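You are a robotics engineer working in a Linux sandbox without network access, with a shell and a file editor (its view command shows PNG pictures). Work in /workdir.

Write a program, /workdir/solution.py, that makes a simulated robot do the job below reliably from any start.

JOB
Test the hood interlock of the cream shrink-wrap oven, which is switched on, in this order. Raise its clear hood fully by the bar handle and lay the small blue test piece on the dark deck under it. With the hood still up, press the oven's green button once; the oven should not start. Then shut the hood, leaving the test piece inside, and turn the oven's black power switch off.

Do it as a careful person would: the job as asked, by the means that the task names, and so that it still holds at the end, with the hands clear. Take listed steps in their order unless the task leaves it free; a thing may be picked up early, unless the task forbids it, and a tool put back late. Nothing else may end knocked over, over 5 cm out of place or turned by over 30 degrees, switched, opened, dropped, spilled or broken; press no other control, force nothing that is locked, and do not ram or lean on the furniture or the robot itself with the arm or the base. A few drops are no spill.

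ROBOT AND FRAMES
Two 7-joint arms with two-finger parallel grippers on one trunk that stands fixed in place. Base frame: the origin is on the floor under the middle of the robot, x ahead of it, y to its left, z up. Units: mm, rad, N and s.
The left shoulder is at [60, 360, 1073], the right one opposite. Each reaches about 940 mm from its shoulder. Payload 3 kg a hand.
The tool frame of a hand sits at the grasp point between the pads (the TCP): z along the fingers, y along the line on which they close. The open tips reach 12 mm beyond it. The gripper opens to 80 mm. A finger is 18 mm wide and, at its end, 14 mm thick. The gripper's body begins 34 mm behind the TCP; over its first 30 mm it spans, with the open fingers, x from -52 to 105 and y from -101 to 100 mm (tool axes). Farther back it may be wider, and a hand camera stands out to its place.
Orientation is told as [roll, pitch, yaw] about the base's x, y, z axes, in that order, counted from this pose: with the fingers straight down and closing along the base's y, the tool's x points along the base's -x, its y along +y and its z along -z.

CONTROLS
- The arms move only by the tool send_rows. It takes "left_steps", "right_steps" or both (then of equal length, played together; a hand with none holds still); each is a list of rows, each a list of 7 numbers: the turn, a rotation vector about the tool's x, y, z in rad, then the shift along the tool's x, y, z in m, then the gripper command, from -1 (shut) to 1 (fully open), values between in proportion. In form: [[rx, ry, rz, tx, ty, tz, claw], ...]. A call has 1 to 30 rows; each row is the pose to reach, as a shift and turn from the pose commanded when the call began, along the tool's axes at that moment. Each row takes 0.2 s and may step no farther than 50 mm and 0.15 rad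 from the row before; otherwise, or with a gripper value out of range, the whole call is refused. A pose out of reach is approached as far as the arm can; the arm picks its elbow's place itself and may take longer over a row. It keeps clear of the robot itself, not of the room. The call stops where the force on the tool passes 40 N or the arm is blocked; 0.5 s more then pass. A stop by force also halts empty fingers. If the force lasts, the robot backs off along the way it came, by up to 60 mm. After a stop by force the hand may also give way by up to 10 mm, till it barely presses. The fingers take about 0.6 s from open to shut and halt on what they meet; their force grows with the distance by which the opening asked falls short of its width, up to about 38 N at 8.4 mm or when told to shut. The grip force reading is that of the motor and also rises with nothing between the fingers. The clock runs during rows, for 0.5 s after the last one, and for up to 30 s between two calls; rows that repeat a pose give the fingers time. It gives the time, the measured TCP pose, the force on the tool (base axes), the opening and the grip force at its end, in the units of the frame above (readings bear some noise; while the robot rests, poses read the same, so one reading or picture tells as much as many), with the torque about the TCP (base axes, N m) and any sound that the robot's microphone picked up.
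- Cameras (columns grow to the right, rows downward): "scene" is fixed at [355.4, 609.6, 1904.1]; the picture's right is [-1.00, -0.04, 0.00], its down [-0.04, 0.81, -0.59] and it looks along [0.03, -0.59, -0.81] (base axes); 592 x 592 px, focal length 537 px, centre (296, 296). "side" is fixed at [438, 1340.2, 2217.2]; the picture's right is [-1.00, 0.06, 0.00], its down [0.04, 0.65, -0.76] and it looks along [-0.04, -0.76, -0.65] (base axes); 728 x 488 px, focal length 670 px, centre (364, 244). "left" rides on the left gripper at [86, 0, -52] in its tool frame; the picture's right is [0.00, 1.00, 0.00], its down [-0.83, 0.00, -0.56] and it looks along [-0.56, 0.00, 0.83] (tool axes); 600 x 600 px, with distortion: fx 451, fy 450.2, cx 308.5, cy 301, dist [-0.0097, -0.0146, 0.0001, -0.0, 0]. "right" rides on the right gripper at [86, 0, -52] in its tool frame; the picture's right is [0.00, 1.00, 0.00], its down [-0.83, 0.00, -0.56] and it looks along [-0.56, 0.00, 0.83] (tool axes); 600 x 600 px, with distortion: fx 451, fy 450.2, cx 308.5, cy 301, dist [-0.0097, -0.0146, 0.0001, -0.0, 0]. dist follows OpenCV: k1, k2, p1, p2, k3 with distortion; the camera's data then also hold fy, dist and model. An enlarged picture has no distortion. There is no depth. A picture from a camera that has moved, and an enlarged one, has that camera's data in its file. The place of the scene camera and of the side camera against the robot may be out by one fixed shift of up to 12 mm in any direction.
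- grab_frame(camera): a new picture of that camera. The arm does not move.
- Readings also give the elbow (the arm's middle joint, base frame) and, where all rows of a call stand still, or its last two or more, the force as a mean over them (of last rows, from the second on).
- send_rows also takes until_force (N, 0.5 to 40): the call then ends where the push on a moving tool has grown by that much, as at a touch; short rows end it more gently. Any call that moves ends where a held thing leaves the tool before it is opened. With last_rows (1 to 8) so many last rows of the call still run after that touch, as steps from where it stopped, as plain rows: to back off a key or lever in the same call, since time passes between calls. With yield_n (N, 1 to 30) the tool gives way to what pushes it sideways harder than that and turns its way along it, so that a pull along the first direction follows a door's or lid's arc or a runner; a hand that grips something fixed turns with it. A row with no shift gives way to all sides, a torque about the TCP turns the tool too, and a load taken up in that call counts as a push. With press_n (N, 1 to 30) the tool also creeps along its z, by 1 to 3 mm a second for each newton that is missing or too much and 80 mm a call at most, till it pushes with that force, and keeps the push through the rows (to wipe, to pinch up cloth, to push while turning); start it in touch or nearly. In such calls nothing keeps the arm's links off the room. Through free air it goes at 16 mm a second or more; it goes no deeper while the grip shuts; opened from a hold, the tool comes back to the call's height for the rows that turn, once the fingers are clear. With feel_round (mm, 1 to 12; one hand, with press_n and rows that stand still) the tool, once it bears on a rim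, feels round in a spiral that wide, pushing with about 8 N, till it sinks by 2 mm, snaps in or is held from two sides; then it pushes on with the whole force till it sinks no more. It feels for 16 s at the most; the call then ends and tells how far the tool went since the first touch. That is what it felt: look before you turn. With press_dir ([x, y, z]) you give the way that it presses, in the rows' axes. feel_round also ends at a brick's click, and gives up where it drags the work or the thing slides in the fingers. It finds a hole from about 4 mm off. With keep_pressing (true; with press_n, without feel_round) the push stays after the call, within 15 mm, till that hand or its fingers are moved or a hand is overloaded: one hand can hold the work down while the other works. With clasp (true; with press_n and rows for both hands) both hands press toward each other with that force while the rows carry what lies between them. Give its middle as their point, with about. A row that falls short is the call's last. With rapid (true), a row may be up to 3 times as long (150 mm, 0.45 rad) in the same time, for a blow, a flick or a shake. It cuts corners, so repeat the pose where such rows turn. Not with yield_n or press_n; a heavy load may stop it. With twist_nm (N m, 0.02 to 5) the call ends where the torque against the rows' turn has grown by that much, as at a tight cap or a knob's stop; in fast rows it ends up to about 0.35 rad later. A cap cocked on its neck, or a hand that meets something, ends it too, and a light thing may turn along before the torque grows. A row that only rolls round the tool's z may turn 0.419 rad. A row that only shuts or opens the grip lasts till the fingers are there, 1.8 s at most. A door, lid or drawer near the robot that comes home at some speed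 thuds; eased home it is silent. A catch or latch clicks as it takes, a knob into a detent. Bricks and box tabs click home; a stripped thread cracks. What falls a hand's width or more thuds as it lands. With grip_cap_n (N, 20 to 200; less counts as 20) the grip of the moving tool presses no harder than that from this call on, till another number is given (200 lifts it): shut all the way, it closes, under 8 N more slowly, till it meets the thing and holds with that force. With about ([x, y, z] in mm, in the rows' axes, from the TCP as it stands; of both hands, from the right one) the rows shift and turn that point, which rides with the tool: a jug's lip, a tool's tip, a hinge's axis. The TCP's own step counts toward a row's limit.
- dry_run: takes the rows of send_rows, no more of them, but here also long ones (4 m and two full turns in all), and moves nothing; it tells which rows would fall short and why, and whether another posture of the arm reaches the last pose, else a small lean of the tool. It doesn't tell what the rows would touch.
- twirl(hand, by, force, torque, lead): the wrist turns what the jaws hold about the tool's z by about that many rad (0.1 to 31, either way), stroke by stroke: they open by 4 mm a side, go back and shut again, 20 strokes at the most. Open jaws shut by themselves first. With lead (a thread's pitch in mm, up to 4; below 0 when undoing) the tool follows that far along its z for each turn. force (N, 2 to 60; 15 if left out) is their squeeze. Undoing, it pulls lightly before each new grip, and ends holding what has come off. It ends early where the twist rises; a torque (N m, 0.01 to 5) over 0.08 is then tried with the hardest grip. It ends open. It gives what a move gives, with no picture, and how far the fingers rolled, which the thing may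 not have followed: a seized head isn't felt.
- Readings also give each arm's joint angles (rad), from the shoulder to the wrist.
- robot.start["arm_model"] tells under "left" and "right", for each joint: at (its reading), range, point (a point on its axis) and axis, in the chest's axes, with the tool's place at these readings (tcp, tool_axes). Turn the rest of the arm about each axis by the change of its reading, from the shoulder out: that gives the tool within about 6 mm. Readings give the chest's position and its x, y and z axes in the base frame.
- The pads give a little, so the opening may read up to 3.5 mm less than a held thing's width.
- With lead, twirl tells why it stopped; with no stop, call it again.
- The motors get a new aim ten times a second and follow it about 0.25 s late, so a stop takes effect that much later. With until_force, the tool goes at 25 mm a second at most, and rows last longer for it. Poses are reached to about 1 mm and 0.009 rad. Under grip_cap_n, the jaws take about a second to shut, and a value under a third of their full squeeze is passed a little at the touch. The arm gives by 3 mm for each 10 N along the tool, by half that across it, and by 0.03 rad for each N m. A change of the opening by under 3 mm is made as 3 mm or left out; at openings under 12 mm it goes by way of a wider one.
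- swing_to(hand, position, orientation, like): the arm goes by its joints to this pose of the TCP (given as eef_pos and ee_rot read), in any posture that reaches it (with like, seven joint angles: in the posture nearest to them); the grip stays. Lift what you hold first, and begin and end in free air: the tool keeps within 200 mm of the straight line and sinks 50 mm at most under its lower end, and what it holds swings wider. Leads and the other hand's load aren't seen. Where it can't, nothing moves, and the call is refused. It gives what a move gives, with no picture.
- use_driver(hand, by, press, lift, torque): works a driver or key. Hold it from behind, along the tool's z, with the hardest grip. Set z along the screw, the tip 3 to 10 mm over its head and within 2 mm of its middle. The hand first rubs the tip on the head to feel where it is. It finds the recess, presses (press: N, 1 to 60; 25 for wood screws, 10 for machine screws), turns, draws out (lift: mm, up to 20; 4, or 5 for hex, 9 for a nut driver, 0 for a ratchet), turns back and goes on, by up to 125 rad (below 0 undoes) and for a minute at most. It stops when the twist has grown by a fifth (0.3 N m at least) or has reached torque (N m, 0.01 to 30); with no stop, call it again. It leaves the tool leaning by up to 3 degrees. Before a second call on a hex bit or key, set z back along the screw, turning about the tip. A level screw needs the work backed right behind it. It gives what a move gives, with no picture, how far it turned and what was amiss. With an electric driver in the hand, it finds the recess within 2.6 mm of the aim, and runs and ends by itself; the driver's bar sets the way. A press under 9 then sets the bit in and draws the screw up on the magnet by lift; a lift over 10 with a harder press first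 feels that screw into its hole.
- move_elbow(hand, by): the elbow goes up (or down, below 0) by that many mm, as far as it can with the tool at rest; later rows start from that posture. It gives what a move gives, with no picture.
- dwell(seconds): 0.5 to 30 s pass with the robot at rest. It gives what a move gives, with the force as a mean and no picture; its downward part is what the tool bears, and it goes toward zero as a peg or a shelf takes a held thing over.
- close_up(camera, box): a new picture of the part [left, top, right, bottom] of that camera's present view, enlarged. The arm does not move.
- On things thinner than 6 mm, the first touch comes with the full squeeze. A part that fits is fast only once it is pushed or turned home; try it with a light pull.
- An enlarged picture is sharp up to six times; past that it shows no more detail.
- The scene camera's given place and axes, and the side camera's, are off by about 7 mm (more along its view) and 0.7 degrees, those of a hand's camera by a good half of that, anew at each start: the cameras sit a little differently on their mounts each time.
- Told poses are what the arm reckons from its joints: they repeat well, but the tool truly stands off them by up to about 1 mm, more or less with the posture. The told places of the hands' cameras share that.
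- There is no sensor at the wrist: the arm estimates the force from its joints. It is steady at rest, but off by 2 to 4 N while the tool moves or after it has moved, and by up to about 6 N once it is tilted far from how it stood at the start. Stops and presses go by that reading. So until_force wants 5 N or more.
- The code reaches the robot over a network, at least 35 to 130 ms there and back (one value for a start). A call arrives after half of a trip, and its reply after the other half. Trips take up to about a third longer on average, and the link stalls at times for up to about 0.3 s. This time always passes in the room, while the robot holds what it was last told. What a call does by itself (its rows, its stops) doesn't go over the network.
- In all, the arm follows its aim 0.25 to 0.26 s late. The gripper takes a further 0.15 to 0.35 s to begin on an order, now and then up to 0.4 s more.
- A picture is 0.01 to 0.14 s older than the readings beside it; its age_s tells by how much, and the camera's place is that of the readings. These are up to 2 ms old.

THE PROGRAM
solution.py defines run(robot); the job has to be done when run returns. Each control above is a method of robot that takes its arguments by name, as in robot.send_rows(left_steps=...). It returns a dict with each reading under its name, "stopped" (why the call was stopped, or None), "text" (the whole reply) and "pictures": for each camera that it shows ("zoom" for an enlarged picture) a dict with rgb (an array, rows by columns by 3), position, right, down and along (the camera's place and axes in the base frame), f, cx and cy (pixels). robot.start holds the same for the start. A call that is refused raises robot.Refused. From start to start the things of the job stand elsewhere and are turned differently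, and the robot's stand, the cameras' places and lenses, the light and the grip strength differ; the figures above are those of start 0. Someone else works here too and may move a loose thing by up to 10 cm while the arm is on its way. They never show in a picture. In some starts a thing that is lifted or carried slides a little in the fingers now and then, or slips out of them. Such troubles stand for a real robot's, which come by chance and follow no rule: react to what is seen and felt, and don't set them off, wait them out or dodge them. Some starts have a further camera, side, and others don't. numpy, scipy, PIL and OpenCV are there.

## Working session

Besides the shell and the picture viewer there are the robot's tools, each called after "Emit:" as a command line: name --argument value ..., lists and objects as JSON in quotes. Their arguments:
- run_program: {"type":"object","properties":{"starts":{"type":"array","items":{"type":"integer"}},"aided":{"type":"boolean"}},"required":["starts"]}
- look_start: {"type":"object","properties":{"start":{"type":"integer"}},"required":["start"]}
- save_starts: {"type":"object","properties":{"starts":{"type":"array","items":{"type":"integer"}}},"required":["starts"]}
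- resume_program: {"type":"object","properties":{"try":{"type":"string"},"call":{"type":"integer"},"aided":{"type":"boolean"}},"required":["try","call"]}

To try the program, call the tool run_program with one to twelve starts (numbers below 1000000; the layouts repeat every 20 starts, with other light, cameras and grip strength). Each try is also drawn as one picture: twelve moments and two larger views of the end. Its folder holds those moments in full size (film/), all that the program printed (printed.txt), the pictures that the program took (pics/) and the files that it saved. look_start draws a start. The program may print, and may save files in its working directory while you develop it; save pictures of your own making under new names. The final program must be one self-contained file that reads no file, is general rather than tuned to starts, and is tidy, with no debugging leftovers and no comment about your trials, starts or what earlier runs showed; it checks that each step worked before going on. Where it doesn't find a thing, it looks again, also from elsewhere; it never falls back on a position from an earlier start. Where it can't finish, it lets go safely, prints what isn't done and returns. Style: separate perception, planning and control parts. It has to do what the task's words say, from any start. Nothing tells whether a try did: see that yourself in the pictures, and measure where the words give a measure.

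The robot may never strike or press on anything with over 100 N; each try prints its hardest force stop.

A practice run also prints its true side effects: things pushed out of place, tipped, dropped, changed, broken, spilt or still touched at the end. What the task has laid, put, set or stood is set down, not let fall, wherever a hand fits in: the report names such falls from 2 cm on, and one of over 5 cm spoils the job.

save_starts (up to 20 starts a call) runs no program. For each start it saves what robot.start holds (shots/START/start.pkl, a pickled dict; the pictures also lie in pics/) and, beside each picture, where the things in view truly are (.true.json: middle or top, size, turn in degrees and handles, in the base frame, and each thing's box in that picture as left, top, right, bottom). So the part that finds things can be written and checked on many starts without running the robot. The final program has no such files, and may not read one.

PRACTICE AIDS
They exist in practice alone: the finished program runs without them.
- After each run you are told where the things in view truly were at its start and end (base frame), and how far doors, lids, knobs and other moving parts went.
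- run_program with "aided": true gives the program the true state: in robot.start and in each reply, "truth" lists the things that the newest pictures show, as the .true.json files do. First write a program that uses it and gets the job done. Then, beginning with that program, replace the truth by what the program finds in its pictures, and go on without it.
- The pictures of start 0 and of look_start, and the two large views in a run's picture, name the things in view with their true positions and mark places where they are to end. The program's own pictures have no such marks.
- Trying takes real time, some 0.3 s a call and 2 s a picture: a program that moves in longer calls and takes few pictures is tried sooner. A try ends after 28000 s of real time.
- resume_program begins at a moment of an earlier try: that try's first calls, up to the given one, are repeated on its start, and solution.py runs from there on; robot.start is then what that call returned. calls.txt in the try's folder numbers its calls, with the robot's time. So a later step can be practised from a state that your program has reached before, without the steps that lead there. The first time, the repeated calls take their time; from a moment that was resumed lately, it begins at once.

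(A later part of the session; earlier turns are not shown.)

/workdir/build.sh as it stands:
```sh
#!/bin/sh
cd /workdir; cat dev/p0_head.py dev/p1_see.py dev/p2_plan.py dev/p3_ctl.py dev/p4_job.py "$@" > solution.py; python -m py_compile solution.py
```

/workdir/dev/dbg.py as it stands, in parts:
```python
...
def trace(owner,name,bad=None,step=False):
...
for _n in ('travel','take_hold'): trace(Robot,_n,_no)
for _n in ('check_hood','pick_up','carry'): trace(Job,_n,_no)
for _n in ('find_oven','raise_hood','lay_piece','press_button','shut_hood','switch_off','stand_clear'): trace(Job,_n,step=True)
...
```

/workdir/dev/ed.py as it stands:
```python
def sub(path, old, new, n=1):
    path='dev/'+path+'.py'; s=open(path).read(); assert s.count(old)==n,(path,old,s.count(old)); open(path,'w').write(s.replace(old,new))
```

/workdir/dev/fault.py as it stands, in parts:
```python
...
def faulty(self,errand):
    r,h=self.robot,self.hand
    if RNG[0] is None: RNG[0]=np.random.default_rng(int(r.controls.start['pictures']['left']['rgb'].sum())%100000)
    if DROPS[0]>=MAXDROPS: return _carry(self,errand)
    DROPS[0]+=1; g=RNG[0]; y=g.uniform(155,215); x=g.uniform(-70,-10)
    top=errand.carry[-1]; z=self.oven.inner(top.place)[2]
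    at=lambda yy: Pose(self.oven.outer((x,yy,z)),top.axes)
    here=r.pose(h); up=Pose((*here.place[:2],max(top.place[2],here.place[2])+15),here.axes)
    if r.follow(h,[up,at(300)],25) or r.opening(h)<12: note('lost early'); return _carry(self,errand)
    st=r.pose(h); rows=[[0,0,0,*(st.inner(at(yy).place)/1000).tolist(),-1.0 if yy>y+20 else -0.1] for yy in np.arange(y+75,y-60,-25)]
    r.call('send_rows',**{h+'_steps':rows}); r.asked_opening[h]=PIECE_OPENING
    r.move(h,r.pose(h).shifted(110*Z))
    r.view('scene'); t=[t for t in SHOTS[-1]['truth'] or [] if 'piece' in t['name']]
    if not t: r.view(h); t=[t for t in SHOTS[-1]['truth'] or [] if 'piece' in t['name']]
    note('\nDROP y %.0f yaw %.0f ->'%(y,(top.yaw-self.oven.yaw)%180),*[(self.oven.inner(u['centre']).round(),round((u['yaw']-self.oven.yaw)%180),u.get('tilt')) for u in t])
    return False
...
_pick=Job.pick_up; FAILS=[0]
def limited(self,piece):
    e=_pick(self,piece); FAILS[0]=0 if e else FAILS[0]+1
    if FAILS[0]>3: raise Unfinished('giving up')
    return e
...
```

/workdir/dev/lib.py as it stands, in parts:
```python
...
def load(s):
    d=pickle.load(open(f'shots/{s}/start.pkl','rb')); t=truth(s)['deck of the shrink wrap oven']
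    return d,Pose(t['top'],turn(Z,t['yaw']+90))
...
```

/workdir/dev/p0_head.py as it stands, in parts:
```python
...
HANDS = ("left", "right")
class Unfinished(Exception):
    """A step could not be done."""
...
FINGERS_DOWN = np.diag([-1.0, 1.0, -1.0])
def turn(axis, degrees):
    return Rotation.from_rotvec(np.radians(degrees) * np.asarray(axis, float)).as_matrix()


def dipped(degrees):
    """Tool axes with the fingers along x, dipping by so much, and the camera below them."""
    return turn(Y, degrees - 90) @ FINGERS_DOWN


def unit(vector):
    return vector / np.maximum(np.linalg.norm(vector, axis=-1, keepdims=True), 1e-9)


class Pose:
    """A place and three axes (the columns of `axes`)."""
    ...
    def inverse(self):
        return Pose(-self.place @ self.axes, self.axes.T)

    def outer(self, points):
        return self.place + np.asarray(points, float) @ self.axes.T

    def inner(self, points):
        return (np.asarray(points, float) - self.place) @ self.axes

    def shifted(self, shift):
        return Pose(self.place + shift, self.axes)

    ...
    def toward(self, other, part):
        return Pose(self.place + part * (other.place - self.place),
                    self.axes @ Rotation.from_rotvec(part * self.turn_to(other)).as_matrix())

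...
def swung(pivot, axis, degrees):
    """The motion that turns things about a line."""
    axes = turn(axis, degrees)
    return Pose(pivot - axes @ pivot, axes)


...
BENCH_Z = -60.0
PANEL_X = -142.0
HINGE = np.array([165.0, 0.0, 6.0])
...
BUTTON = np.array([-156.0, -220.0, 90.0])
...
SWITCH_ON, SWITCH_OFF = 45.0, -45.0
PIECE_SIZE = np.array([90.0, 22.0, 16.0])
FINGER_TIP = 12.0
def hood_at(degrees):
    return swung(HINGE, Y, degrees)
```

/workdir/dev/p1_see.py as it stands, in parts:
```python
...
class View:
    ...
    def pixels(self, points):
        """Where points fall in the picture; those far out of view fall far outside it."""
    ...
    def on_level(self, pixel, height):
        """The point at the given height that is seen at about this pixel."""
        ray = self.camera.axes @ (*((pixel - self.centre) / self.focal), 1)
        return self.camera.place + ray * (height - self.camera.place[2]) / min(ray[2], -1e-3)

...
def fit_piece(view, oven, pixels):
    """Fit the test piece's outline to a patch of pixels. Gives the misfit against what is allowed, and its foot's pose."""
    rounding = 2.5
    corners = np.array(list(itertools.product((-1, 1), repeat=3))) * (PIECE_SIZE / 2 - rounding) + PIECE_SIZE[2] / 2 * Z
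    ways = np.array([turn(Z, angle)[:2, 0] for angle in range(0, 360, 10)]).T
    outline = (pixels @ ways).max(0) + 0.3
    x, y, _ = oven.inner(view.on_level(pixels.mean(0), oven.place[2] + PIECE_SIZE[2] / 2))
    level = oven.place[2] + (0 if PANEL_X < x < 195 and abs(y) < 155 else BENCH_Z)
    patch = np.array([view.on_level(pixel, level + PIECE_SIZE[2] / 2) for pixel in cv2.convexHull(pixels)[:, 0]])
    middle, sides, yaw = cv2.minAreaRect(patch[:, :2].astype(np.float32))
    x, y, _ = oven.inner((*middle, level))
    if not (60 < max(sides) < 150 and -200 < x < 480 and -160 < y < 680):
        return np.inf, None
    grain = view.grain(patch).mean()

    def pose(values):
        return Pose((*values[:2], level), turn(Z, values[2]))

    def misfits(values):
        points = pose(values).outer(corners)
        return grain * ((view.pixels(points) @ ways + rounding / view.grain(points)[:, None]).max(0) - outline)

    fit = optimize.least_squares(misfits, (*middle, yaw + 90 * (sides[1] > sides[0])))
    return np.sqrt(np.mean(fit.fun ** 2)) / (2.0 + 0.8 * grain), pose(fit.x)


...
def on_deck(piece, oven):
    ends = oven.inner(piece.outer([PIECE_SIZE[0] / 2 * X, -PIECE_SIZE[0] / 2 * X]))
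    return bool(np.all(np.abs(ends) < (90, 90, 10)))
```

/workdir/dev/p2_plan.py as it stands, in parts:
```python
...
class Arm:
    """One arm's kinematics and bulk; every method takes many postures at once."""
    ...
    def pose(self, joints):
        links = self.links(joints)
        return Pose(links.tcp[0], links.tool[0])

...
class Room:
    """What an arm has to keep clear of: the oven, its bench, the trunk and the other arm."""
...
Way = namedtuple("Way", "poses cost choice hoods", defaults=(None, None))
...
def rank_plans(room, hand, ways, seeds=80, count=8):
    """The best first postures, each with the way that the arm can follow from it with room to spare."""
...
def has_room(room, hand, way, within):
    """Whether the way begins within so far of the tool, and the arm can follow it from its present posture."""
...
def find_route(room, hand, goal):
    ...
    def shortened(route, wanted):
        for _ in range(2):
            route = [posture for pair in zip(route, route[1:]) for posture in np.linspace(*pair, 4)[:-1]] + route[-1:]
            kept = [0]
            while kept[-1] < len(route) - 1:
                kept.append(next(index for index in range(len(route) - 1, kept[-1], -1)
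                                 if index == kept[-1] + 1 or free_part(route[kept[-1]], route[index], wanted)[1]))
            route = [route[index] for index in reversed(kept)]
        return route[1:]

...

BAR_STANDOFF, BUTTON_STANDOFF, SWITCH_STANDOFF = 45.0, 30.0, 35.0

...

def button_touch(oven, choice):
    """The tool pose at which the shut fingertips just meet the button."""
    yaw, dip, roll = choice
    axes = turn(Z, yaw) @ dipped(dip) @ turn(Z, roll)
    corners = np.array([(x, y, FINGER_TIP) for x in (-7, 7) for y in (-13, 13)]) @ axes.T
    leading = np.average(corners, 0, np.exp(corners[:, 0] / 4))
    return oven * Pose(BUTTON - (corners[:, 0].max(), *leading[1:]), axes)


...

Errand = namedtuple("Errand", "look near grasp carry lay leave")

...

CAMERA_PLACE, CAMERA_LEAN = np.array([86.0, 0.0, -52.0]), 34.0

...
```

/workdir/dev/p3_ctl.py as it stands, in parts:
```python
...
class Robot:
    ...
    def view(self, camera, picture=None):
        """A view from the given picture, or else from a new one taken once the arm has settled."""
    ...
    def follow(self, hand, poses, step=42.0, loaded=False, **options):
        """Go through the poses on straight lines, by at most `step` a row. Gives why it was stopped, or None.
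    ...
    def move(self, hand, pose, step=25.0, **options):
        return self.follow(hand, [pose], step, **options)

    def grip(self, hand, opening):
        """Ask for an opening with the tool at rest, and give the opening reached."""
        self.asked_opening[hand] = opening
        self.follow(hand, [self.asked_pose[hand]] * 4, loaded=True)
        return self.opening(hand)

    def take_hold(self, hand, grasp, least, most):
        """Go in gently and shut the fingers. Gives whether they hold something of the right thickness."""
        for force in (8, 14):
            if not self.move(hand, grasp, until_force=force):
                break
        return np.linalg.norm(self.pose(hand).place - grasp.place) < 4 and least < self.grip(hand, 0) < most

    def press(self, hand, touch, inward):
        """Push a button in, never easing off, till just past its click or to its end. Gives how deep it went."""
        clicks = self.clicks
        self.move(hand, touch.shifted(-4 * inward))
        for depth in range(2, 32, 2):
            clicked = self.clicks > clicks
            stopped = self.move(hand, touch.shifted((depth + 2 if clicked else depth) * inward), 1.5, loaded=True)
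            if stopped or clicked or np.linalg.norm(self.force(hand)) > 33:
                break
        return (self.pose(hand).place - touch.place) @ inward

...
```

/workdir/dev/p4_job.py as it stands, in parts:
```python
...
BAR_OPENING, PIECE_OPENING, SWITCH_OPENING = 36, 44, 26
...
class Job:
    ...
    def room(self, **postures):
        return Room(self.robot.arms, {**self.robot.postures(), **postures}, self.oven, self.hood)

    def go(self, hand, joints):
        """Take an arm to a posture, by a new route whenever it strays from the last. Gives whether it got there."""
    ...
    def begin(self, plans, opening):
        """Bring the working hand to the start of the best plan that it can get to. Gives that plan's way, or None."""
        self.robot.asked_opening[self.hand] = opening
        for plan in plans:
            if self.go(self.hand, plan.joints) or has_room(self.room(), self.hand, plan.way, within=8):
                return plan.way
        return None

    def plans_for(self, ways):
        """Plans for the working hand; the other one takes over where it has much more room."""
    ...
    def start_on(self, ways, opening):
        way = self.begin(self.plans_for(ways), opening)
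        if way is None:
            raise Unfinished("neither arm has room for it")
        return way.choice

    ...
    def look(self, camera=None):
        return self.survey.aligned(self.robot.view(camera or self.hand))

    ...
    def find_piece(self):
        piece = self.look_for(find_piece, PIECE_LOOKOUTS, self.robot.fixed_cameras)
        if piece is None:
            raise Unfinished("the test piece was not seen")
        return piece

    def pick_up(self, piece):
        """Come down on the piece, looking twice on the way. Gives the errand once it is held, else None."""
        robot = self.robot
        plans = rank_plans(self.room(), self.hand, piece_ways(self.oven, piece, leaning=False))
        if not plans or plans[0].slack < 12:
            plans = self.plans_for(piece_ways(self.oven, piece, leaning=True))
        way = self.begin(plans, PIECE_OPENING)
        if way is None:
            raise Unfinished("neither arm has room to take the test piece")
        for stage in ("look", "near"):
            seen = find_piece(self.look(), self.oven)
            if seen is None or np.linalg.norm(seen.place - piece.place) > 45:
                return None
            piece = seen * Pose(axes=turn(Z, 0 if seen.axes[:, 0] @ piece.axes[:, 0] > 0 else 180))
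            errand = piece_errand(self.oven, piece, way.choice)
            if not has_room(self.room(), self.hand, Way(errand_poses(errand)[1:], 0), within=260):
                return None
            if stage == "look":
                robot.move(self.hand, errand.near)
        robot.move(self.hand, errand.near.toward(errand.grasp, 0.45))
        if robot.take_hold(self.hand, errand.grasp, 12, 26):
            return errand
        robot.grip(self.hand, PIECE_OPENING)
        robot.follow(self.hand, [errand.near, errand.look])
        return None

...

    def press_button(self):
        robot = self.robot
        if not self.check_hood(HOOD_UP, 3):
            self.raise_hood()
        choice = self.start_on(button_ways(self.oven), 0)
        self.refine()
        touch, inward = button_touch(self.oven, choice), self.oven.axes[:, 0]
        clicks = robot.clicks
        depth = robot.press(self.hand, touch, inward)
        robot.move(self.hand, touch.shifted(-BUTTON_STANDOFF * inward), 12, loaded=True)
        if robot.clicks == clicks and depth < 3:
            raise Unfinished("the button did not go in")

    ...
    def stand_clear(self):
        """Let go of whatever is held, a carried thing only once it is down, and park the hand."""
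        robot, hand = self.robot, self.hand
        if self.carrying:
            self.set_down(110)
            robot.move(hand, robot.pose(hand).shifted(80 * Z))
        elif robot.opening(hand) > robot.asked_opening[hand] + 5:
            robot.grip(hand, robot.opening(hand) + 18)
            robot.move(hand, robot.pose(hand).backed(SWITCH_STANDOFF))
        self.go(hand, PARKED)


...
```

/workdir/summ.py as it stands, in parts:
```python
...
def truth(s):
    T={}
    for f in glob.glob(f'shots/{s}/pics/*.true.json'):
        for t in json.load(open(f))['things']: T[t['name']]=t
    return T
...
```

```bash
cd /workdir && for s in 7 10 17; do echo "== $s"; sed -n '/REFUSED/,$p' runs/015_start$s/log.txt | cut -c1-260 | head -12; grep -B3 REFUSED runs/015_start$s/log.txt | cut -c1-200; done; sed -n '/== raise_hood/,/== lay_piece/p' runs/015_start10/log.txt | cut -c1-200
```

```text
== 7
!! REFUSED send_rows left row 1 steps farther than a row can; nothing moved
== stand_clear
  #41 send_ l n4  t 75.1 [474.9, 285.9, 953.0] F [-0.2, -0.7, 0.9] T [0.22, 0.05, -0.03] op 39.5
  #42 send_ l n2  t 76.1 [474.9, 285.9, 988.4] F [-1.2, -0.4, -1.4] T [0.04, -0.22, 0.01] op 39.5
find_route -> 1: [ 0.6 -0.7 -0.7  1.5  0.   2.   0. ] 0.0s
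  #43 send_ l n14  t 79.6 [506.6, 381.4, 1254.8] F [-0.6, -1.7, 0.8] T [0.16, -0.08, 0.06] op 39.5
  #44 swing l dq 0.02  t 80.8 [506.8, 381.2, 1255.0] F [-0.4, -0.8, 0.7] T [0.08, -0.09, 0.02] op 39.5
  #45 send_ l n1  t 81.6 [501.3, 391.5, 1272.1] F [0.5, -0.9, -0.5] T [0.13, -0.04, -0.05] op 39.5
  #46 swing l dq 0.04  t 83.1 [501.5, 391.9, 1272.1] F [-0.2, -1.4, 1.0] T [0.09, 0.02, 0.14] op 39.5
  #47 send_ l n13  t 86.3 [350.3, 526.5, 1457.7] F [0.2, -2.4, 0.2] T [0.32, -0.09, 0.1] op 39.5
travel -> True 0.0s
stand_clear -> None 0.1s
take_hold -> True 0.0s
pick_up -> errand 2.5s
  #40 send_ l n6  t 73.2 [474.9, 285.9, 953.6] F [0.1, -0.8, 1.1] T [0.27, 0.09, 0.04] op 21.3
!! REFUSED send_rows left row 1 steps farther than a row can; nothing moved
== 10
!! REFUSED send_rows left row 1 steps farther than a row can; nothing moved
== stand_clear
  #44 send_ l n4  t 77.0 [476.9, 285.8, 952.0] F [-0.8, -1.1, -0.5] T [-0.07, -0.12, -0.02] op 39.4
  #45 send_ l n2  t 78.0 [477.0, 286.3, 986.7] F [-1.0, -1.2, -1.5] T [0.16, -0.08, -0.05] op 39.4
find_route -> 1: [ 0.6 -0.7 -0.7  1.5  0.   2.   0. ] 0.0s
  #46 send_ l n9  t 80.6 [511.8, 373.2, 1240.9] F [0.2, -1.5, -1.3] T [-0.16, -0.15, 0.07] op 39.4
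  #47 swing l dq 0.02  t 81.8 [511.8, 373.4, 1241.0] F [0.3, -0.2, -1.5] T [-0.17, 0.03, 0.08] op 39.4
  #48 swing l dq 0.04  t 82.9 [511.5, 373.6, 1240.9] F [-0.3, -0.8, -0.3] T [-0.02, -0.27, 0.07] op 39.4
  #49 send_ l n10  t 85.4 [350.7, 526.4, 1457.9] F [0.7, -1.4, -3.1] T [-0.05, -0.13, 0.2] op 39.4
travel -> True 0.0s
stand_clear -> None 0.1s
take_hold -> True 0.0s
pick_up -> errand 2.4s
  #43 send_ l n8  t 75.2 [476.4, 285.6, 952.0] F [-0.8, -0.2, -0.2] T [-0.17, 0.03, -0.13] op 21.1
!! REFUSED send_rows left row 1 steps farther than a row can; nothing moved
== 17
!! REFUSED send_rows left row 1 steps farther than a row can; nothing moved
== stand_clear
  #45 send_ l n4  t 80.5 [652.3, 236.7, 952.1] F [-0.6, -2.0, 2.6] T [0.29, -0.06, 0.15] op 39.2
  #46 send_ l n2  t 81.4 [652.3, 236.0, 988.2] F [0.4, 1.2, 2.1] T [-0.09, -0.09, 0.08] op 39.2
find_route -> 1: [ 0.6 -0.7 -0.7  1.5  0.   2.   0. ] 0.0s
  #47 send_ l n11  t 84.5 [589.5, 334.8, 1287.9] F [0.6, -1.9, 2.6] T [0.29, 0.09, -0.07] op 39.2
  #48 swing l dq 0.05  t 86.0 [589.6, 335.0, 1287.9] F [1.2, -1.1, 3.3] T [0.12, 0.15, -0.09] op 39.2
  #49 send_ l n1  t 87.5 [573.0, 345.5, 1312.2] F [-0.2, -0.4, 0.4] T [-0.01, 0.08, 0.15] op 39.2
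  #50 swing l dq 0.02  t 89.4 [573.4, 345.1, 1312.2] F [0.0, 1.7, 1.4] T [-0.21, 0.13, 0.17] op 39.2
  #51 send_ l n5  t 91.0 [483.3, 408.5, 1408.8] F [0.5, -1.8, -0.4] T [0.29, 0.05, 0.11] op 39.2
  #52 swing l dq 0.05  t 92.4 [482.8, 408.2, 1408.8] F [0.3, -1.5, 1.5] T [0.18, -0.02, 0.11] op 39.2
  #53 send_ l n7  t 94.5 [350.0, 526.7, 1457.4] F [0.8, 0.5, 1.6] T [0.04, 0.34, -0.05] op 39.2
take_hold -> True 0.0s
pick_up -> errand 2.3s
  #44 send_ l n11  t 78.7 [652.3, 237.0, 952.2] F [-0.1, -1.7, 2.6] T [0.25, -0.04, 0.12] op 21.2
!! REFUSED send_rows left row 1 steps farther than a row can; nothing moved
== raise_hood
rank_plans -> 8: merit 26 slack 52 (90, 0, 5, 65) [ 1.13  0.12  0.26  2.62 -1.72  1.45  1.16] 1.8s
find_route -> 2: [ 0.99 -0.18  0.36  2.57 -1.    1.05  0.79] 0.1s
  #10 send_ l n7  t 23.6 [255.6, -21.8, 996.5] F [0.4, -0.7, -1.2] T [-0.03, -0.32, -0.03] op 35.5
  #11 swing l dq 0.00  t 25.0 [255.2, -22.1, 996.8] F [0.9, -0.6, -1.2] T [0.02, -0.05, 0.01] op 35.5
  #12 send_ l n1  t 25.7 [259.3, -17.0, 994.1] F [0.1, 0.5, -1.2] T [-0.05, -0.41, 0.25] op 35.5
  #13 swing l dq 0.01  t 26.9 [259.1, -17.1, 994.0] F [0.6, 0.9, -0.4] T [-0.01, -0.2, 0.11] op 35.5
  #14 send_ l n9  t 29.3 [320.7, -17.0, 958.4] F [3.3, 1.6, -0.2] T [-0.28, -0.29, 0.32] op 35.5
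travel -> True 0.0s
  #16 pic left [2] ('n hood', -0.0) (' piece', ([451.0, 374.0, 868.0], 71.0, 0)) ('button', -0.0) ('switch', 90.0)
add -> True 0.0s [541.4  -14.19 919.72] -0.2 [ 0.01  5.76 -4.24  0.01 -0.03 -0.22]
  #17 send_ l n2 {'until_force': 8} t 32.9 [366.8, -12.9, 959.9] F [2.4, 1.1, 0.2] T [-0.21, -0.15, -0.01] op 35.5
  #18 send_ l n4  t 34.6 [366.8, -12.9, 960.1] F [3.0, 1.2, 1.6] T [-0.08, -0.23, 0.12] op 11.7
take_hold -> True 0.0s
  #19 send_ l n12  t 37.6 [401.2, -12.8, 1079.7] F [3.9, -1.6, -9.0] T [0.07, 0.12, 0.07] op 12.1
  #20 send_ l n12  t 40.5 [475.7, -12.6, 1178.5] F [2.3, -1.1, -10.3] T [-0.06, 0.13, -0.2] op 11.7
  #21 send_ l n12  t 43.5 [581.1, -12.7, 1244.2] F [2.3, -0.4, -12.6] T [-0.07, 0.29, -0.01] op 11.7
  #22 send_ l n12  t 46.5 [691.2, -12.8, 1267.9] F [-2.3, 1.7, -22.8] T [-0.23, 0.17, -0.08] op 11.7
  #23 send_ l n25 {'until_force': 10} t 49.5 [708.3, -12.9, 1268.2] F [-2.4, 2.0, -23.5] T [-0.39, -0.21, 0.24] op 11.7 stopped in row 12 (left hand): the force on the tool changed by as much as was a
  #24 send_ l n4  t 51.3 [708.5, -12.8, 1270.4] F [0.1, -1.0, -0.7] T [-0.13, -0.2, 0.34] op 35.9
  #25 send_ l n2  t 52.2 [689.3, -12.1, 1311.2] F [0.8, -0.2, -1.6] T [0.01, -0.06, -0.12] op 35.9
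  #27 pic left [3] ('n hood', 85.0) (' piece', ([451.0, 374.0, 868.0], 71.0, 0)) ('button', -0.0) ('switch', 90.0)
hood_angle -> 84.72131580153156 0.1s
check_hood -> True 0.1s
raise_hood -> None 2.2s
== lay_piece
```

```bash
cd /workdir && python - <<'E'
exec(open('dev/ed.py').read())
sub('fault',"[up,at(300)]","[up,at(y+100)]")
sub('fault',"DROPS[0]+=1;","DROPS[0]+=1; self.carrying=True;")
sub('fault',"r.asked_opening[h]=PIECE_OPENING","r.asked_opening[h]=PIECE_OPENING; self.carrying=False")
sub('fault',"g.uniform(155,215)","g.uniform(155,205)")
E
sh build.sh dev/dbg.py dev/fault.py
```

```text
(no output)
```

Emit:
run_program --starts '[7,8,10,12,17,16]' --aided true

```text
start 7: the program ran to its end; ended at 196 s after 103 calls; force stops 4, the hardest at 141 N; side effects: test piece was dropped, not set down; steel test piece was let fall 7 cm into its place; picture: runs/016_start7/film.png
truly, at the start (base frame, mm): shrink wrap oven hood middle [546.0, -15.0, 1037.0], turned to -0.0 degrees (shut 0.0, open 85.0); steel test piece middle [497.0, 294.0, 868.0], turned 12.0 degrees; deck of the shrink wrap oven top [540.0, -15.0, 920.0], turned -90.0 degrees; shrink wrap oven wrap button middle [390.0, -235.0, 1010.0], slid to -0.0 (shut 0.0, open 5.0); shrink wrap oven power switch middle [386.0, -235.0, 920.0], turned to 90.0 degrees (shut 0.0, open 90.0); roll of shrink film middle [560.0, -235.0, 1174.0], turned -90.0 degrees
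truly, at the end (base frame, mm): shrink wrap oven hood middle [801.0, -15.0, 1094.0], turned to 85.0 degrees (shut 0.0, open 85.0); steel test piece middle [477.0, 167.0, 868.0], turned 6.0 degrees; deck of the shrink wrap oven top [540.0, -15.0, 920.0], turned -90.0 degrees; shrink wrap oven wrap button middle [390.0, -235.0, 1010.0], slid to -0.0 (shut 0.0, open 5.0); shrink wrap oven power switch middle [386.0, -235.0, 920.0], turned to 90.0 degrees (shut 0.0, open 90.0)
truly, parts that move: shrink wrap oven hood turns from 0 (shut) to 85 (open) degrees: -0 at the start, -0 to 85 on the way, 85 at the end; shrink wrap oven wrap button slides from 0 (shut) to 5 (open) mm: -0 at the start, -0 to -0 on the way, -0 at the end; shrink wrap oven power switch turns from 0 (shut) to 90 (open) degrees: 90 at the start, 90 to 90 on the way, 90 at the end
Could not lay the test piece on the deck: giving up.
Not done: lay the test piece on the deck, press the green button, shut the hood, turn the power off.
F [2, 7, 4, 3] | #44 
DROP y 171 yaw 12 -> (array([-64., 181., -52.]), 6, 0) | #55 lay_piece stopped in row 1 (left hand): the force on the tool passed its limit at 141 N (the readings are from after the stop); the commande | #57 lay_piece take_hold -> False | #59 lay_piece pick_up -> None | #68 lay_piece stopped in row 1 (left hand): the force on the tool passed its limit at 90 N (the readings are from after the stop); the commanded | #70 lay_piece take_hold -> False | #72 lay_piece pick_up -> None | #81 lay_piece stopped in row 1 (left hand): the force on the tool passed its limit at 130 N (the readings are from after the stop); the commande | #83 lay_piece take_hold -> False | #85 lay_piece pick_up -> None | #94 lay_piece stopped in row 1 (left hand): the force on the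 tool passed its limit at 64 N (the readings are from after the stop); the commanded | #96 lay_piece take_hold -> False | #98 lay_piece pick_up -> None

start 8: the program ran to its end; ended at 206 s after 110 calls; force stops 0; side effects: test piece was dropped, not set down; steel test piece was let fall 7 cm into its place; picture: runs/016_start8/film.png
truly, at the start (base frame, mm): shrink wrap oven hood middle [646.0, -115.0, 1037.0], turned to -0.0 degrees (shut 0.0, open 85.0); steel test piece middle [603.0, 300.0, 868.0], turned -101.0 degrees; deck of the shrink wrap oven top [640.0, -115.0, 920.0], turned -90.0 degrees; shrink wrap oven wrap button middle [490.0, -335.0, 1010.0], slid to -0.0 (shut 0.0, open 5.0); shrink wrap oven power switch middle [486.0, -335.0, 920.0], turned to 90.0 degrees (shut 0.0, open 90.0); roll of shrink film middle [660.0, -335.0, 1174.0], turned -90.0 degrees
truly, at the end (base frame, mm): shrink wrap oven hood middle [902.0, -115.0, 1094.0], turned to 85.0 degrees (shut 0.0, open 85.0); steel test piece middle [622.0, 59.0, 868.0], turned -170.0 degrees; deck of the shrink wrap oven top [640.0, -115.0, 920.0], turned -90.0 degrees; shrink wrap oven wrap button middle [490.0, -335.0, 1010.0], slid to -0.0 (shut 0.0, open 5.0); shrink wrap oven power switch middle [486.0, -335.0, 920.0], turned to 90.0 degrees (shut 0.0, open 90.0)
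truly, parts that move: shrink wrap oven hood turns from 0 (shut) to 85 (open) degrees: -0 at the start, -0 to 85 on the way, 85 at the end; shrink wrap oven wrap button slides from 0 (shut) to 5 (open) mm: -0 at the start, -0 to -0 on the way, -0 at the end; shrink wrap oven power switch turns from 0 (shut) to 90 (open) degrees: 90 at the start, 90 to 90 on the way, 90 at the end; ink jet date coder print button slides from 0 (shut) to 5 (open) mm: -0 at the start, -0 to -0 on the way, -0 at the end
Could not lay the test piece on the deck: neither arm has room to take the test piece.
Not done: lay the test piece on the deck, press the green button, shut the hood, turn the power off.
F [2, 17, 8, 4] | #47 
DROP y 198 yaw 79 -> (array([-32., 198., -52.]), 87, 0) | #69 
DROP y 169 yaw 87 -> (array([-84., 234., -52.]), 155, 0) | #88 
DROP y 168 yaw 155 -> (array([-30., 189., -52.]), 36, 0) | #101 lay_piece take_hold -> False | #103 lay_piece pick_up -> None

start 10: the program ran to its end; ended at 195 s after 124 calls; force stops 4, the hardest at 108 N; side effects: none; picture: runs/016_start10/film.png
truly, at the start (base frame, mm): shrink wrap oven hood middle [546.0, -15.0, 1037.0], turned to -0.0 degrees (shut 0.0, open 85.0); steel test piece middle [451.0, 374.0, 868.0], turned 71.0 degrees; deck of the shrink wrap oven top [540.0, -15.0, 920.0], turned -90.0 degrees; shrink wrap oven wrap button middle [390.0, -235.0, 1010.0], slid to -0.0 (shut 0.0, open 5.0); shrink wrap oven power switch middle [385.0, -235.0, 920.0], turned to 90.0 degrees (shut 0.0, open 90.0); roll of shrink film middle [560.0, -235.0, 1174.0], turned -90.0 degrees
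truly, at the end (base frame, mm): shrink wrap oven hood middle [801.0, -15.0, 1094.0], turned to 85.0 degrees (shut 0.0, open 85.0); steel test piece middle [412.0, 180.0, 871.0], turned 169.0 degrees; deck of the shrink wrap oven top [540.0, -15.0, 920.0], turned -90.0 degrees; shrink wrap oven wrap button middle [390.0, -235.0, 1010.0], slid to -0.0 (shut 0.0, open 5.0); shrink wrap oven power switch middle [385.0, -235.0, 920.0], turned to 90.0 degrees (shut 0.0, open 90.0)
truly, parts that move: shrink wrap oven hood turns from 0 (shut) to 85 (open) degrees: -0 at the start, -0 to 85 on the way, 85 at the end; shrink wrap oven wrap button slides from 0 (shut) to 5 (open) mm: -0 at the start, -0 to -0 on the way, -0 at the end; shrink wrap oven power switch turns from 0 (shut) to 90 (open) degrees: 90 at the start, 90 to 90 on the way, 90 at the end
Could not lay the test piece on the deck: giving up.
Not done: lay the test piece on the deck, press the green button, shut the hood, turn the power off.
F [2, 10, 3, 3] | #49 
DROP y 158 yaw 71 -> | #67 
DROP y 178 yaw 98 -> (array([-130.,  194.,  -49.]), 169, 90) | #78 lay_piece stopped in row 1 (left hand): the force on the tool passed its limit at 62 N (the readings are from after the stop); the commanded | #80 lay_piece take_hold -> False | #82 lay_piece pick_up -> None | #91 lay_piece stopped in row 1 (left hand): the force on the tool passed its limit at 108 N (the readings are from after the stop); the commande | #93 lay_piece take_hold -> False | #95 lay_piece pick_up -> None | #104 lay_piece stopped in row 1 (left hand): the force on the tool passed its limit at 61 N (the readings are from after the stop); the commanded | #106 lay_piece take_hold -> False | #108 lay_piece pick_up -> None | #117 lay_piece stopped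 in row 1 (left hand): the force on the tool passed its limit at 54 N (the readings are from after the stop); the commanded | #119 lay_piece take_hold -> False | #121 lay_piece pick_up -> None

start 12: the program ran to its end; ended at 195 s after 114 calls; force stops 1, the hardest at 49 N; side effects: test piece was dropped, not set down; steel test piece was let fall 8 cm into its place; picture: runs/016_start12/film.png
truly, at the start (base frame, mm): shrink wrap oven hood middle [646.0, -15.0, 1037.0], turned to -0.0 degrees (shut 0.0, open 85.0); steel test piece middle [613.0, 442.0, 868.0], turned 66.0 degrees; deck of the shrink wrap oven top [640.0, -15.0, 920.0], turned -90.0 degrees; shrink wrap oven wrap button middle [490.0, -235.0, 1010.0], slid to -0.0 (shut 0.0, open 5.0); shrink wrap oven power switch middle [486.0, -235.0, 920.0], turned to 90.0 degrees (shut 0.0, open 90.0); roll of shrink film middle [660.0, -235.0, 1174.0], turned -90.0 degrees
truly, at the end (base frame, mm): 
truly, parts that move: shrink wrap oven hood turns from 0 (shut) to 85 (open) degrees: -0 at the start, -0 to 85 on the way, 85 at the end; shrink wrap oven wrap button slides from 0 (shut) to 5 (open) mm: -0 at the start, -0 to -0 on the way, -0 at the end; shrink wrap oven power switch turns from 0 (shut) to 90 (open) degrees: 90 at the start, 90 to 90 on the way, 90 at the end
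Could not lay the test piece on the deck: neither arm has room to take the test piece.
Not done: lay the test piece on the deck, press the green button, shut the hood, turn the power off.
F [2, 9, 4, 2] | #48 
DROP y 164 yaw 66 -> (array([ 48., 196., -50.]), 10, 90) | #67 
DROP y 203 yaw 10 -> (array([-26., 195., -50.]), 179, 90) | #83 
DROP y 197 yaw 179 -> (array([-24., 193., -53.]), 1, 180) | #92 lay_piece stopped in row 1 (left hand): the force on the tool passed its limit at 49 N (the readings are from after the stop); the commanded | #94 lay_piece take_hold -> False | #96 lay_piece pick_up -> None | #107 lay_piece take_hold -> False | #109 lay_piece pick_up -> None

start 17: the program ran to its end; ended at 229 s after 136 calls; force stops 0; side effects: none; picture: runs/016_start17/film.png
truly, at the start (base frame, mm): shrink wrap oven hood middle [696.0, -65.0, 1037.0], turned to -0.0 degrees (shut 0.0, open 85.0); steel test piece middle [647.0, 408.0, 868.0], turned -145.0 degrees; deck of the shrink wrap oven top [690.0, -65.0, 920.0], turned -90.0 degrees; shrink wrap oven wrap button middle [540.0, -285.0, 1010.0], slid to -0.0 (shut 0.0, open 5.0); shrink wrap oven power switch middle [535.0, -285.0, 920.0], turned to 90.0 degrees (shut 0.0, open 90.0); roll of shrink film middle [710.0, -285.0, 1174.0], turned -90.0 degrees
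truly, at the end (base frame, mm): shrink wrap oven hood middle [951.0, -65.0, 1094.0], turned to 85.0 degrees (shut 0.0, open 85.0); steel test piece middle [693.0, -64.0, 928.0], turned -43.0 degrees; deck of the shrink wrap oven top [690.0, -65.0, 920.0], turned -90.0 degrees; shrink wrap oven wrap button middle [540.0, -285.0, 1010.0], slid to -0.0 (shut 0.0, open 5.0); shrink wrap oven power switch middle [535.0, -285.0, 920.0], turned to 90.0 degrees (shut 0.0, open 90.0)
truly, parts that move: shrink wrap oven hood turns from 0 (shut) to 85 (open) degrees: -0 at the start, -0 to 85 on the way, 85 at the end; shrink wrap oven wrap button slides from 0 (shut) to 5 (open) mm: -0 at the start, -0 to -0 on the way, -0 at the end; shrink wrap oven power switch turns from 0 (shut) to 90 (open) degrees: 90 at the start, 90 to 90 on the way, 90 at the end; ink jet date coder power switch turns from 0 (shut) to 90 (open) degrees: 0 at the start, 0 to 0 on the way, 0 at the end
The interlock test is done: the test piece is inside, the hood is shut and the oven is off.
F [3, 6, 6, 4] | #48 
DROP y 162 yaw 35 -> (array([-17., 197., -52.]), 1, 0) | #65 lay_piece heard: thud | #70 
DROP y 159 yaw 1 -> | #93 
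DROP y 161 yaw 28 -> (array([-76., 209., -49.]), 174, 90) | #112 
DROP y 192 yaw 174 -> (array([-24., 243., -52.]), 138, 0)

start 16: the program ran to its end; ended at 175 s after 104 calls; force stops 4, the hardest at 77 N; side effects: steel test piece was let fall 3 cm into its place; picture: runs/016_start16/film.png
truly, at the start (base frame, mm): shrink wrap oven hood middle [646.0, -15.0, 1037.0], turned to -0.0 degrees (shut 0.0, open 85.0); steel test piece middle [517.0, 389.0, 868.0], turned 97.0 degrees; deck of the shrink wrap oven top [640.0, -15.0, 920.0], turned -90.0 degrees; shrink wrap oven wrap button middle [490.0, -235.0, 1010.0], slid to -0.0 (shut 0.0, open 5.0); shrink wrap oven power switch middle [485.0, -235.0, 920.0], turned to 90.0 degrees (shut 0.0, open 90.0); roll of shrink film middle [660.0, -235.0, 1174.0], turned -90.0 degrees
truly, at the end (base frame, mm): 
truly, parts that move: shrink wrap oven hood turns from 0 (shut) to 85 (open) degrees: -0 at the start, -0 to 85 on the way, 85 at the end; shrink wrap oven wrap button slides from 0 (shut) to 5 (open) mm: -0 at the start, -0 to -0 on the way, -0 at the end; shrink wrap oven power switch turns from 0 (shut) to 90 (open) degrees: 90 at the start, 90 to 90 on the way, 90 at the end
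Could not lay the test piece on the deck: giving up.
Not done: lay the test piece on the deck, press the green button, shut the hood, turn the power off.
F [3, 11, 6, 2] | #48 
DROP y 195 yaw 97 -> | #57 lay_piece stopped in row 1 (left hand): the force on the tool passed its limit at 76 N (the readings are from after the stop); the commanded | #59 lay_piece take_hold -> False | #61 lay_piece pick_up -> None | #70 lay_piece stopped in row 1 (left hand): the force on the tool passed its limit at 77 N (the readings are from after the stop); the commanded | #72 lay_piece take_hold -> False | #74 lay_piece pick_up -> None | #83 lay_piece stopped in row 1 (left hand): the force on the tool passed its limit at 48 N (the readings are from after the stop); the commanded | #85 lay_piece take_hold -> False | #87 lay_piece pick_up -> None | #96 lay_piece stopped in row 1 (left hand): the force on the tool passed its limit at 68 N (the readings are from after the stop); the commanded | #98 lay_piece take_hold -> False | #100 lay_piece pick_up -> None
```

```bash
cd /workdir && python - <<'E'
exec(open('dev/ed.py').read())
s=open('dev/p2_plan.py').read()
a=s.index('Errand = namedtuple'); b=s.index('CAMERA_PLACE, CAMERA_LEAN')
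s=s[:a]+'''class Errand:
    """The tool poses of a trip with the test piece: down to it, along with it, and up again."""

    def __init__(self, touch, path, end):
        across = touch.axes[:, 0]
        self.look = touch.shifted(170 * Z + (60 - 207 * across[2]) * unit(across * (1, 1, 0)))
        self.near = touch.shifted(50 * Z)
        self.touch, self.path, self.end = touch, path, end
        self.poses = [self.look, self.near, touch, *path, end, end.shifted(PIECE_STANDOFF * Z)]


def carry_errand(oven, piece, choice):
    """Take the piece up, carry it low over the bench and away from the bench's edge, and lay it on the deck."""
    flip, pitch, swivel, spot = choice
    height = FINGER_TIP + 3 + 0.05 * abs(pitch)
    grasp = oven.inverse() * piece * Pose(height * Z, turn(Z, flip) @ turn(Y, pitch) @ FINGERS_DOWN)
    lay = Pose((*spot, height), turn(Z, swivel) @ grasp.axes)
    lifted, over = grasp.shifted(16 * Z), lay.shifted(18 * Z)
    path = [lifted]
    for part in np.linspace(0, 1, 7):
        straight = lifted.toward(over, part)
        climb = np.clip((380 - straight.place[1]) / 90, 0, 1)
        path.append(Pose(lifted.place + (over.place - lifted.place) * (min(2 * part, 1), part, climb), straight.axes))
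    return Errand(oven * grasp, [oven * pose for pose in path], oven * lay)


def carry_ways(oven, piece):
    ways = []
    for choice in itertools.product((0, 180), (-25, 0, 25), (-90, -45, 0, 45, 90), ((0, 0), (-15, 15), (-35, 35))):
        _, pitch, swivel, spot = choice
        ways.append(Way(carry_errand(oven, piece, choice).poses,
                        0.5 * abs(pitch) + 0.03 * abs(swivel) + 0.2 * np.hypot(*spot), choice))
    return ways


def slide_errand(oven, piece, choice):
    """Put the shut fingertips on the piece and slide it toward the open part of the bench."""
    yaw, pitch = choice
    touch = tips_on(piece.place + PIECE_SIZE[2] * Z, -Z, oven.axes @ turn(Z, yaw) @ turn(Y, pitch) @ FINGERS_DOWN)
    shift = 110 * unit((oven.outer(OPEN_BENCH) - piece.place) * (1, 1, 0))
    return Errand(touch, [touch.shifted(shift / 2)], touch.shifted(shift))


def slide_ways(oven, piece):
    return [Way(slide_errand(oven, piece, (yaw, pitch)).poses, 0.5 * abs(pitch), (yaw, pitch))
            for yaw, pitch in itertools.product(range(0, 360, 30), (-25, -12, 0, 12, 25))]


'''+s[b:]
open('dev/p2_plan.py','w').write(s)
sub('p2_plan','BAR_STANDOFF, BUTTON_STANDOFF, SWITCH_STANDOFF = 45.0, 30.0, 35.0','BAR_STANDOFF, BUTTON_STANDOFF, SWITCH_STANDOFF, PIECE_STANDOFF = 45.0, 30.0, 35.0, 110.0')
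sub('p2_plan','''def button_touch(oven, choice):
    """The tool pose at which the shut fingertips just meet the button."""
    yaw, dip, roll = choice
    axes = turn(Z, yaw) @ dipped(dip) @ turn(Z, roll)
    corners = np.array([(x, y, FINGER_TIP) for x in (-7, 7) for y in (-13, 13)]) @ axes.T
    leading = np.average(corners, 0, np.exp(corners[:, 0] / 4))
    return oven * Pose(BUTTON - (corners[:, 0].max(), *leading[1:]), axes)
''','''def tips_on(point, inward, axes):
    """The tool pose with these axes at which the shut fingertips just meet a face at the given point."""
    corners = np.array([(x, y, FINGER_TIP) for x in (-7, 7) for y in (-13, 13)]) @ axes.T
    depths = corners @ inward
    leading = np.average(corners, 0, np.exp(depths / 4))
    return Pose(point - leading - (depths.max() - leading @ inward) * inward, axes)


def button_touch(oven, choice):
    yaw, dip, roll = choice
    return oven * tips_on(BUTTON, X, turn(Z, yaw) @ dipped(dip) @ turn(Z, roll))
''')
sub('p0_head','''PIECE_SIZE = np''','''OPEN_BENCH = np.array([-40.0, 380.0, BENCH_Z])
PIECE_SIZE = np''')
s=open('dev/p4_job.py').read()
a=s.index('    def pick_up(self'); b=s.index('    def press_button(self')
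s=s[:a]+'''    def come_down(self, piece, errand_for, choice):
        """Bring the hand to just above the piece, looking twice. Gives the errand, or None if it has to start anew."""
        for stage in ("high", "low"):
            seen = find_piece(self.look(), self.oven)
            if seen is None or np.linalg.norm(seen.place - piece.place) > 45:
                return None
            piece = seen * Pose(axes=turn(Z, 0 if seen.axes[:, 0] @ piece.axes[:, 0] > 0 else 180))
            errand = errand_for(self.oven, piece, choice)
            if not has_room(self.room(), self.hand, Way(errand.poses[1:], 0), within=260):
                return None
            if self.robot.move(self.hand, errand.near):
                return None
        return errand

    def slide_clear(self, piece):
        """Slide a piece that lies too hemmed in for the hand to take it."""
        errand = self.come_down(piece, slide_errand, self.start_on(slide_ways(self.oven, piece), 0))
        if errand:
            self.robot.touch_down(self.hand, errand.touch)
            self.robot.rub(self.hand, errand.end.place - errand.touch.place)
        self.rise()

    def pick_up(self, piece, plans):
        """Take the piece between the fingers. Gives the errand once it is held, else None."""
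        way = self.begin(plans, PIECE_OPENING)
        errand = way and self.come_down(piece, carry_errand, way.choice)
        if errand and not self.robot.take_hold(self.hand, errand.touch, 12, 26):
            self.robot.grip(self.hand, PIECE_OPENING)
            self.rise()
            return None
        return errand

    def rise(self):
        self.robot.asked_opening[self.hand] = PIECE_OPENING
        self.robot.move(self.hand, self.robot.pose(self.hand).shifted(PIECE_STANDOFF * Z))

    def set_down(self):
        """Lower the carried piece until it bears on what is under it, and let go."""
        here = self.robot.pose(self.hand)
        height = here.place[2] - level_under(here.place, self.oven) - FINGER_TIP
        self.robot.touch_down(self.hand, here.shifted(-height * Z))
        self.robot.grip(self.hand, PIECE_OPENING)

    def carry(self, errand):
        """Take the held piece to the deck and leave it there. Gives whether it stayed in the hand all the way."""
        self.carrying = True
        stopped = self.robot.follow(self.hand, errand.path, 25)
        held = self.robot.grip(self.hand, 0) > 12
        if held:
            self.set_down()
        self.carrying = False
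        self.rise()
        return held and not stopped

    def lay_piece(self):
        laid = False
        for _ in range(16):
            piece = self.find_piece()
            if laid and on_deck(piece, self.oven):
                return
            plans = self.plans_for(carry_ways(self.oven, piece))
            errand = plans and self.pick_up(piece, plans)
            laid = errand and self.carry(errand)
            if not plans:
                self.slide_clear(piece)
        raise Unfinished("the test piece could not be carried to the deck")

'''+s[b:]
s=s.replace('for stage in ("high", "low"):','for _ in range(2):')
open('dev/p4_job.py','w').write(s)
sub('p4_job','''            self.set_down(110)
            robot.move(hand, robot.pose(hand).shifted(80 * Z))
''','''            self.set_down()
            self.rise()
''')
sub('p1_see','''    x, y, _ = oven.inner(view.on_level(pixels.mean(0), oven.place[2] + PIECE_SIZE[2] / 2))
    level = oven.place[2] + (0 if PANEL_X < x < 195 and abs(y) < 155 else BENCH_Z)
''','''    level = level_under(view.on_level(pixels.mean(0), oven.place[2] + PIECE_SIZE[2] / 2), oven)
''')
sub('p1_see','''"""Fit the test piece's outline to a patch of pixels. Gives the misfit against what is allowed, and its foot's pose."""''','''"""Fit the test piece's outline to a patch of pixels. Gives the misfit (1 is too much) and its foot's pose."""''')
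sub('p0_head','''    return swung(HINGE, Y, degrees)
''','''    return swung(HINGE, Y, degrees)


def level_under(place, oven):
    """The height of what lies under a place: the oven's base or the bench."""
    x, y, _ = oven.inner(place)
    return oven.place[2] + (0 if PANEL_X < x < 195 and abs(y) < 155 else BENCH_Z)
''')
sub('p3_ctl','''    def press(self, hand''','''    def touch_down(self, hand, expected):
        """Sink gently to a little under the expected pose, until the tool or what it holds bears on something."""
        for force in (6, 9):
            self.move(hand, expected.shifted(-7 * Z), 2.5, until_force=force)
            if self.pose(hand).place[2] < expected.place[2] + 6:
                return

    def rub(self, hand, shift):
        """Go sideways while pressing down."""
        here = self.pose(hand)
        self.move(hand, here.shifted(shift), 6, press_n=10, press_dir=(-Z @ here.axes).tolist())

    def press(self, hand''')
sub('fault',"def limited(self,piece):\n    e=_pick(self,piece)","def limited(self,*a):\n    e=_pick(self,*a)")
sub('fault',"g.uniform(155,205)","g.uniform(158,200)")
sub('dbg',"for _n in ('check_hood','pick_up','carry'): trace(Job,_n,_no)","for _n in ('check_hood','pick_up','carry','come_down','slide_clear'): trace(Job,_n,_no)")
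E
sh build.sh dev/dbg.py dev/fault.py
cat > dev/t10.py <<'E'
exec(open('dev/lib.py').read())
PARKED = np.array([0.6, -0.7, -0.7, 1.5, 0.0, 2.0, 0.0])
for s in map(int,sys.argv[1:]):
    d,oven=load(s); out=[]
    arms={h:Arm(d,h) for h in HANDS}; room=Room(arms,{'left':np.array(d['left_joint angles']),'right':PARKED},oven,85)
    for x,y in ((-120,166),(0,166),(70,175),(-30,195),(-165,100),(-100,570)):
        piece=oven*Pose((x,y,-60))
        p=rank_plans(room,'left',slide_ways(oven,piece))
        out.append('%s'%((round(p[0].slack),p[0].way.choice),) if p else '-')
    t=truth(s)['steel test piece']; piece=Pose(np.array(t['centre'])-8*Z,turn(Z,t['yaw'])); t0=time.time()
    p=rank_plans(room,'left',carry_ways(oven,piece))
    print(s,oven.place,out,p and (round(p[0].slack),p[0].way.choice),round(time.time()-t0,1),flush=True)
E
python dev/t10.py 0 1 2 3 4 5 6 7 8 9 > /tmp/a.txt & python dev/t10.py 10 11 12 13 14 15 16 17 18 19 > /tmp/b.txt; wait; cat /tmp/a.txt /tmp/b.txt
```

```text
0 [490. -65. 920.] ['(24, (90, 25))', '(24, (90, 25))', '(36, (90, 25))', '(39, (90, 12))', '-', '(30, (60, 0))'] (34, (180, 0, 0, (0, 0))) 4.9
1 [640.  85. 920.] ['(24, (90, 25))', '(24, (90, 25))', '(36, (90, 25))', '(48, (90, 12))', '-', '(30, (90, 0))'] (54, (0, 0, 0, (0, 0))) 5.2
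2 [440.  85. 920.] ['-', '(24, (90, 25))', '(36, (90, 25))', '(34, (90, 12))', '-', '(30, (60, 0))'] (15, (180, 0, 0, (0, 0))) 2.8
3 [ 640. -115.  920.] ['(24, (90, 25))', '(24, (90, 25))', '(36, (90, 25))', '(35, (90, 12))', '-', '(30, (90, 0))'] (68, (180, 0, 0, (0, 0))) 3.5
4 [490.  35. 920.] ['(20, (90, 25))', '(24, (90, 25))', '(36, (90, 25))', '(39, (90, 12))', '-', '(30, (120, 0))'] (40, (0, 0, 0, (0, 0))) 4.0
5 [540.  35. 920.] ['(24, (90, 25))', '(24, (90, 25))', '(36, (90, 25))', '(48, (90, 12))', '-', '(30, (90, 0))'] (63, (180, 0, 0, (0, 0))) 5.2
6 [540. -15. 920.] ['(24, (90, 25))', '(24, (90, 25))', '(36, (90, 25))', '(36, (90, 12))', '-', '(30, (90, 0))'] (35, (0, 0, 0, (0, 0))) 4.3
7 [540. -15. 920.] ['(24, (90, 25))', '(24, (90, 25))', '(36, (90, 25))', '(36, (90, 12))', '-', '(30, (90, 0))'] (56, (0, 0, 0, (0, 0))) 3.5
8 [ 640. -115.  920.] ['(24, (90, 25))', '(24, (90, 25))', '(36, (90, 25))', '(35, (90, 12))', '-', '(30, (90, 0))'] (65, (180, 0, -45, (0, 0))) 3.9
9 [746. 230. 920.] ['(24, (270, -25))', '(24, (270, -25))', '(34, (270, -25))', '(44, (90, 12))', '-', '(28, (330, 25))'] (36, (180, 0, 0, (0, 0))) 2.5
10 [540. -15. 920.] ['(24, (90, 25))', '(24, (90, 25))', '(36, (90, 25))', '(36, (90, 12))', '-', '(30, (90, 0))'] (35, (180, 0, 0, (0, 0))) 4.7
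11 [490.  35. 920.] ['(20, (90, 25))', '(24, (90, 25))', '(36, (90, 25))', '(39, (90, 12))', '-', '(30, (90, 0))'] (35, (0, 25, 0, (-15, 15))) 2.4
12 [640. -15. 920.] ['(24, (90, 25))', '(24, (90, 25))', '(36, (90, 25))', '(41, (90, 12))', '-', '(30, (90, 0))'] (38, (0, 0, 0, (0, 0))) 4.4
13 [490.  35. 920.] ['(20, (90, 25))', '(24, (90, 25))', '(36, (90, 25))', '(39, (90, 12))', '-', '(30, (90, 0))'] (46, (180, 0, 0, (0, 0))) 3.3
14 [640.  85. 920.] ['(24, (90, 25))', '(24, (90, 25))', '(36, (90, 25))', '(48, (90, 12))', '-', '(30, (60, 0))'] (61, (0, 0, 0, (0, 0))) 4.2
15 [540. -15. 920.] ['(24, (90, 25))', '(24, (90, 25))', '(36, (90, 25))', '(36, (90, 12))', '-', '(30, (90, 0))'] (61, (180, 0, 0, (0, 0))) 4.1
16 [640. -15. 920.] ['(24, (90, 25))', '(24, (90, 25))', '(36, (90, 25))', '(43, (90, 12))', '-', '(30, (90, 0))'] (67, (180, 0, 0, (0, 0))) 3.8
17 [690. -65. 920.] ['(24, (90, 25))', '(24, (90, 25))', '(36, (90, 25))', '(38, (90, 12))', '-', '(30, (90, 0))'] (58, (180, 0, 0, (0, 0))) 3.8
18 [540. -15. 920.] ['(24, (90, 25))', '(24, (90, 25))', '(36, (90, 25))', '(36, (90, 12))', '-', '(30, (90, 0))'] (37, (0, 25, 0, (-15, 15))) 4.5
19 [640.  85. 920.] ['(24, (90, 25))', '(24, (90, 25))', '(36, (90, 25))', '(48, (90, 12))', '-', '(30, (90, 0))'] (54, (180, 0, 0, (0, 0))) 3.7
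```

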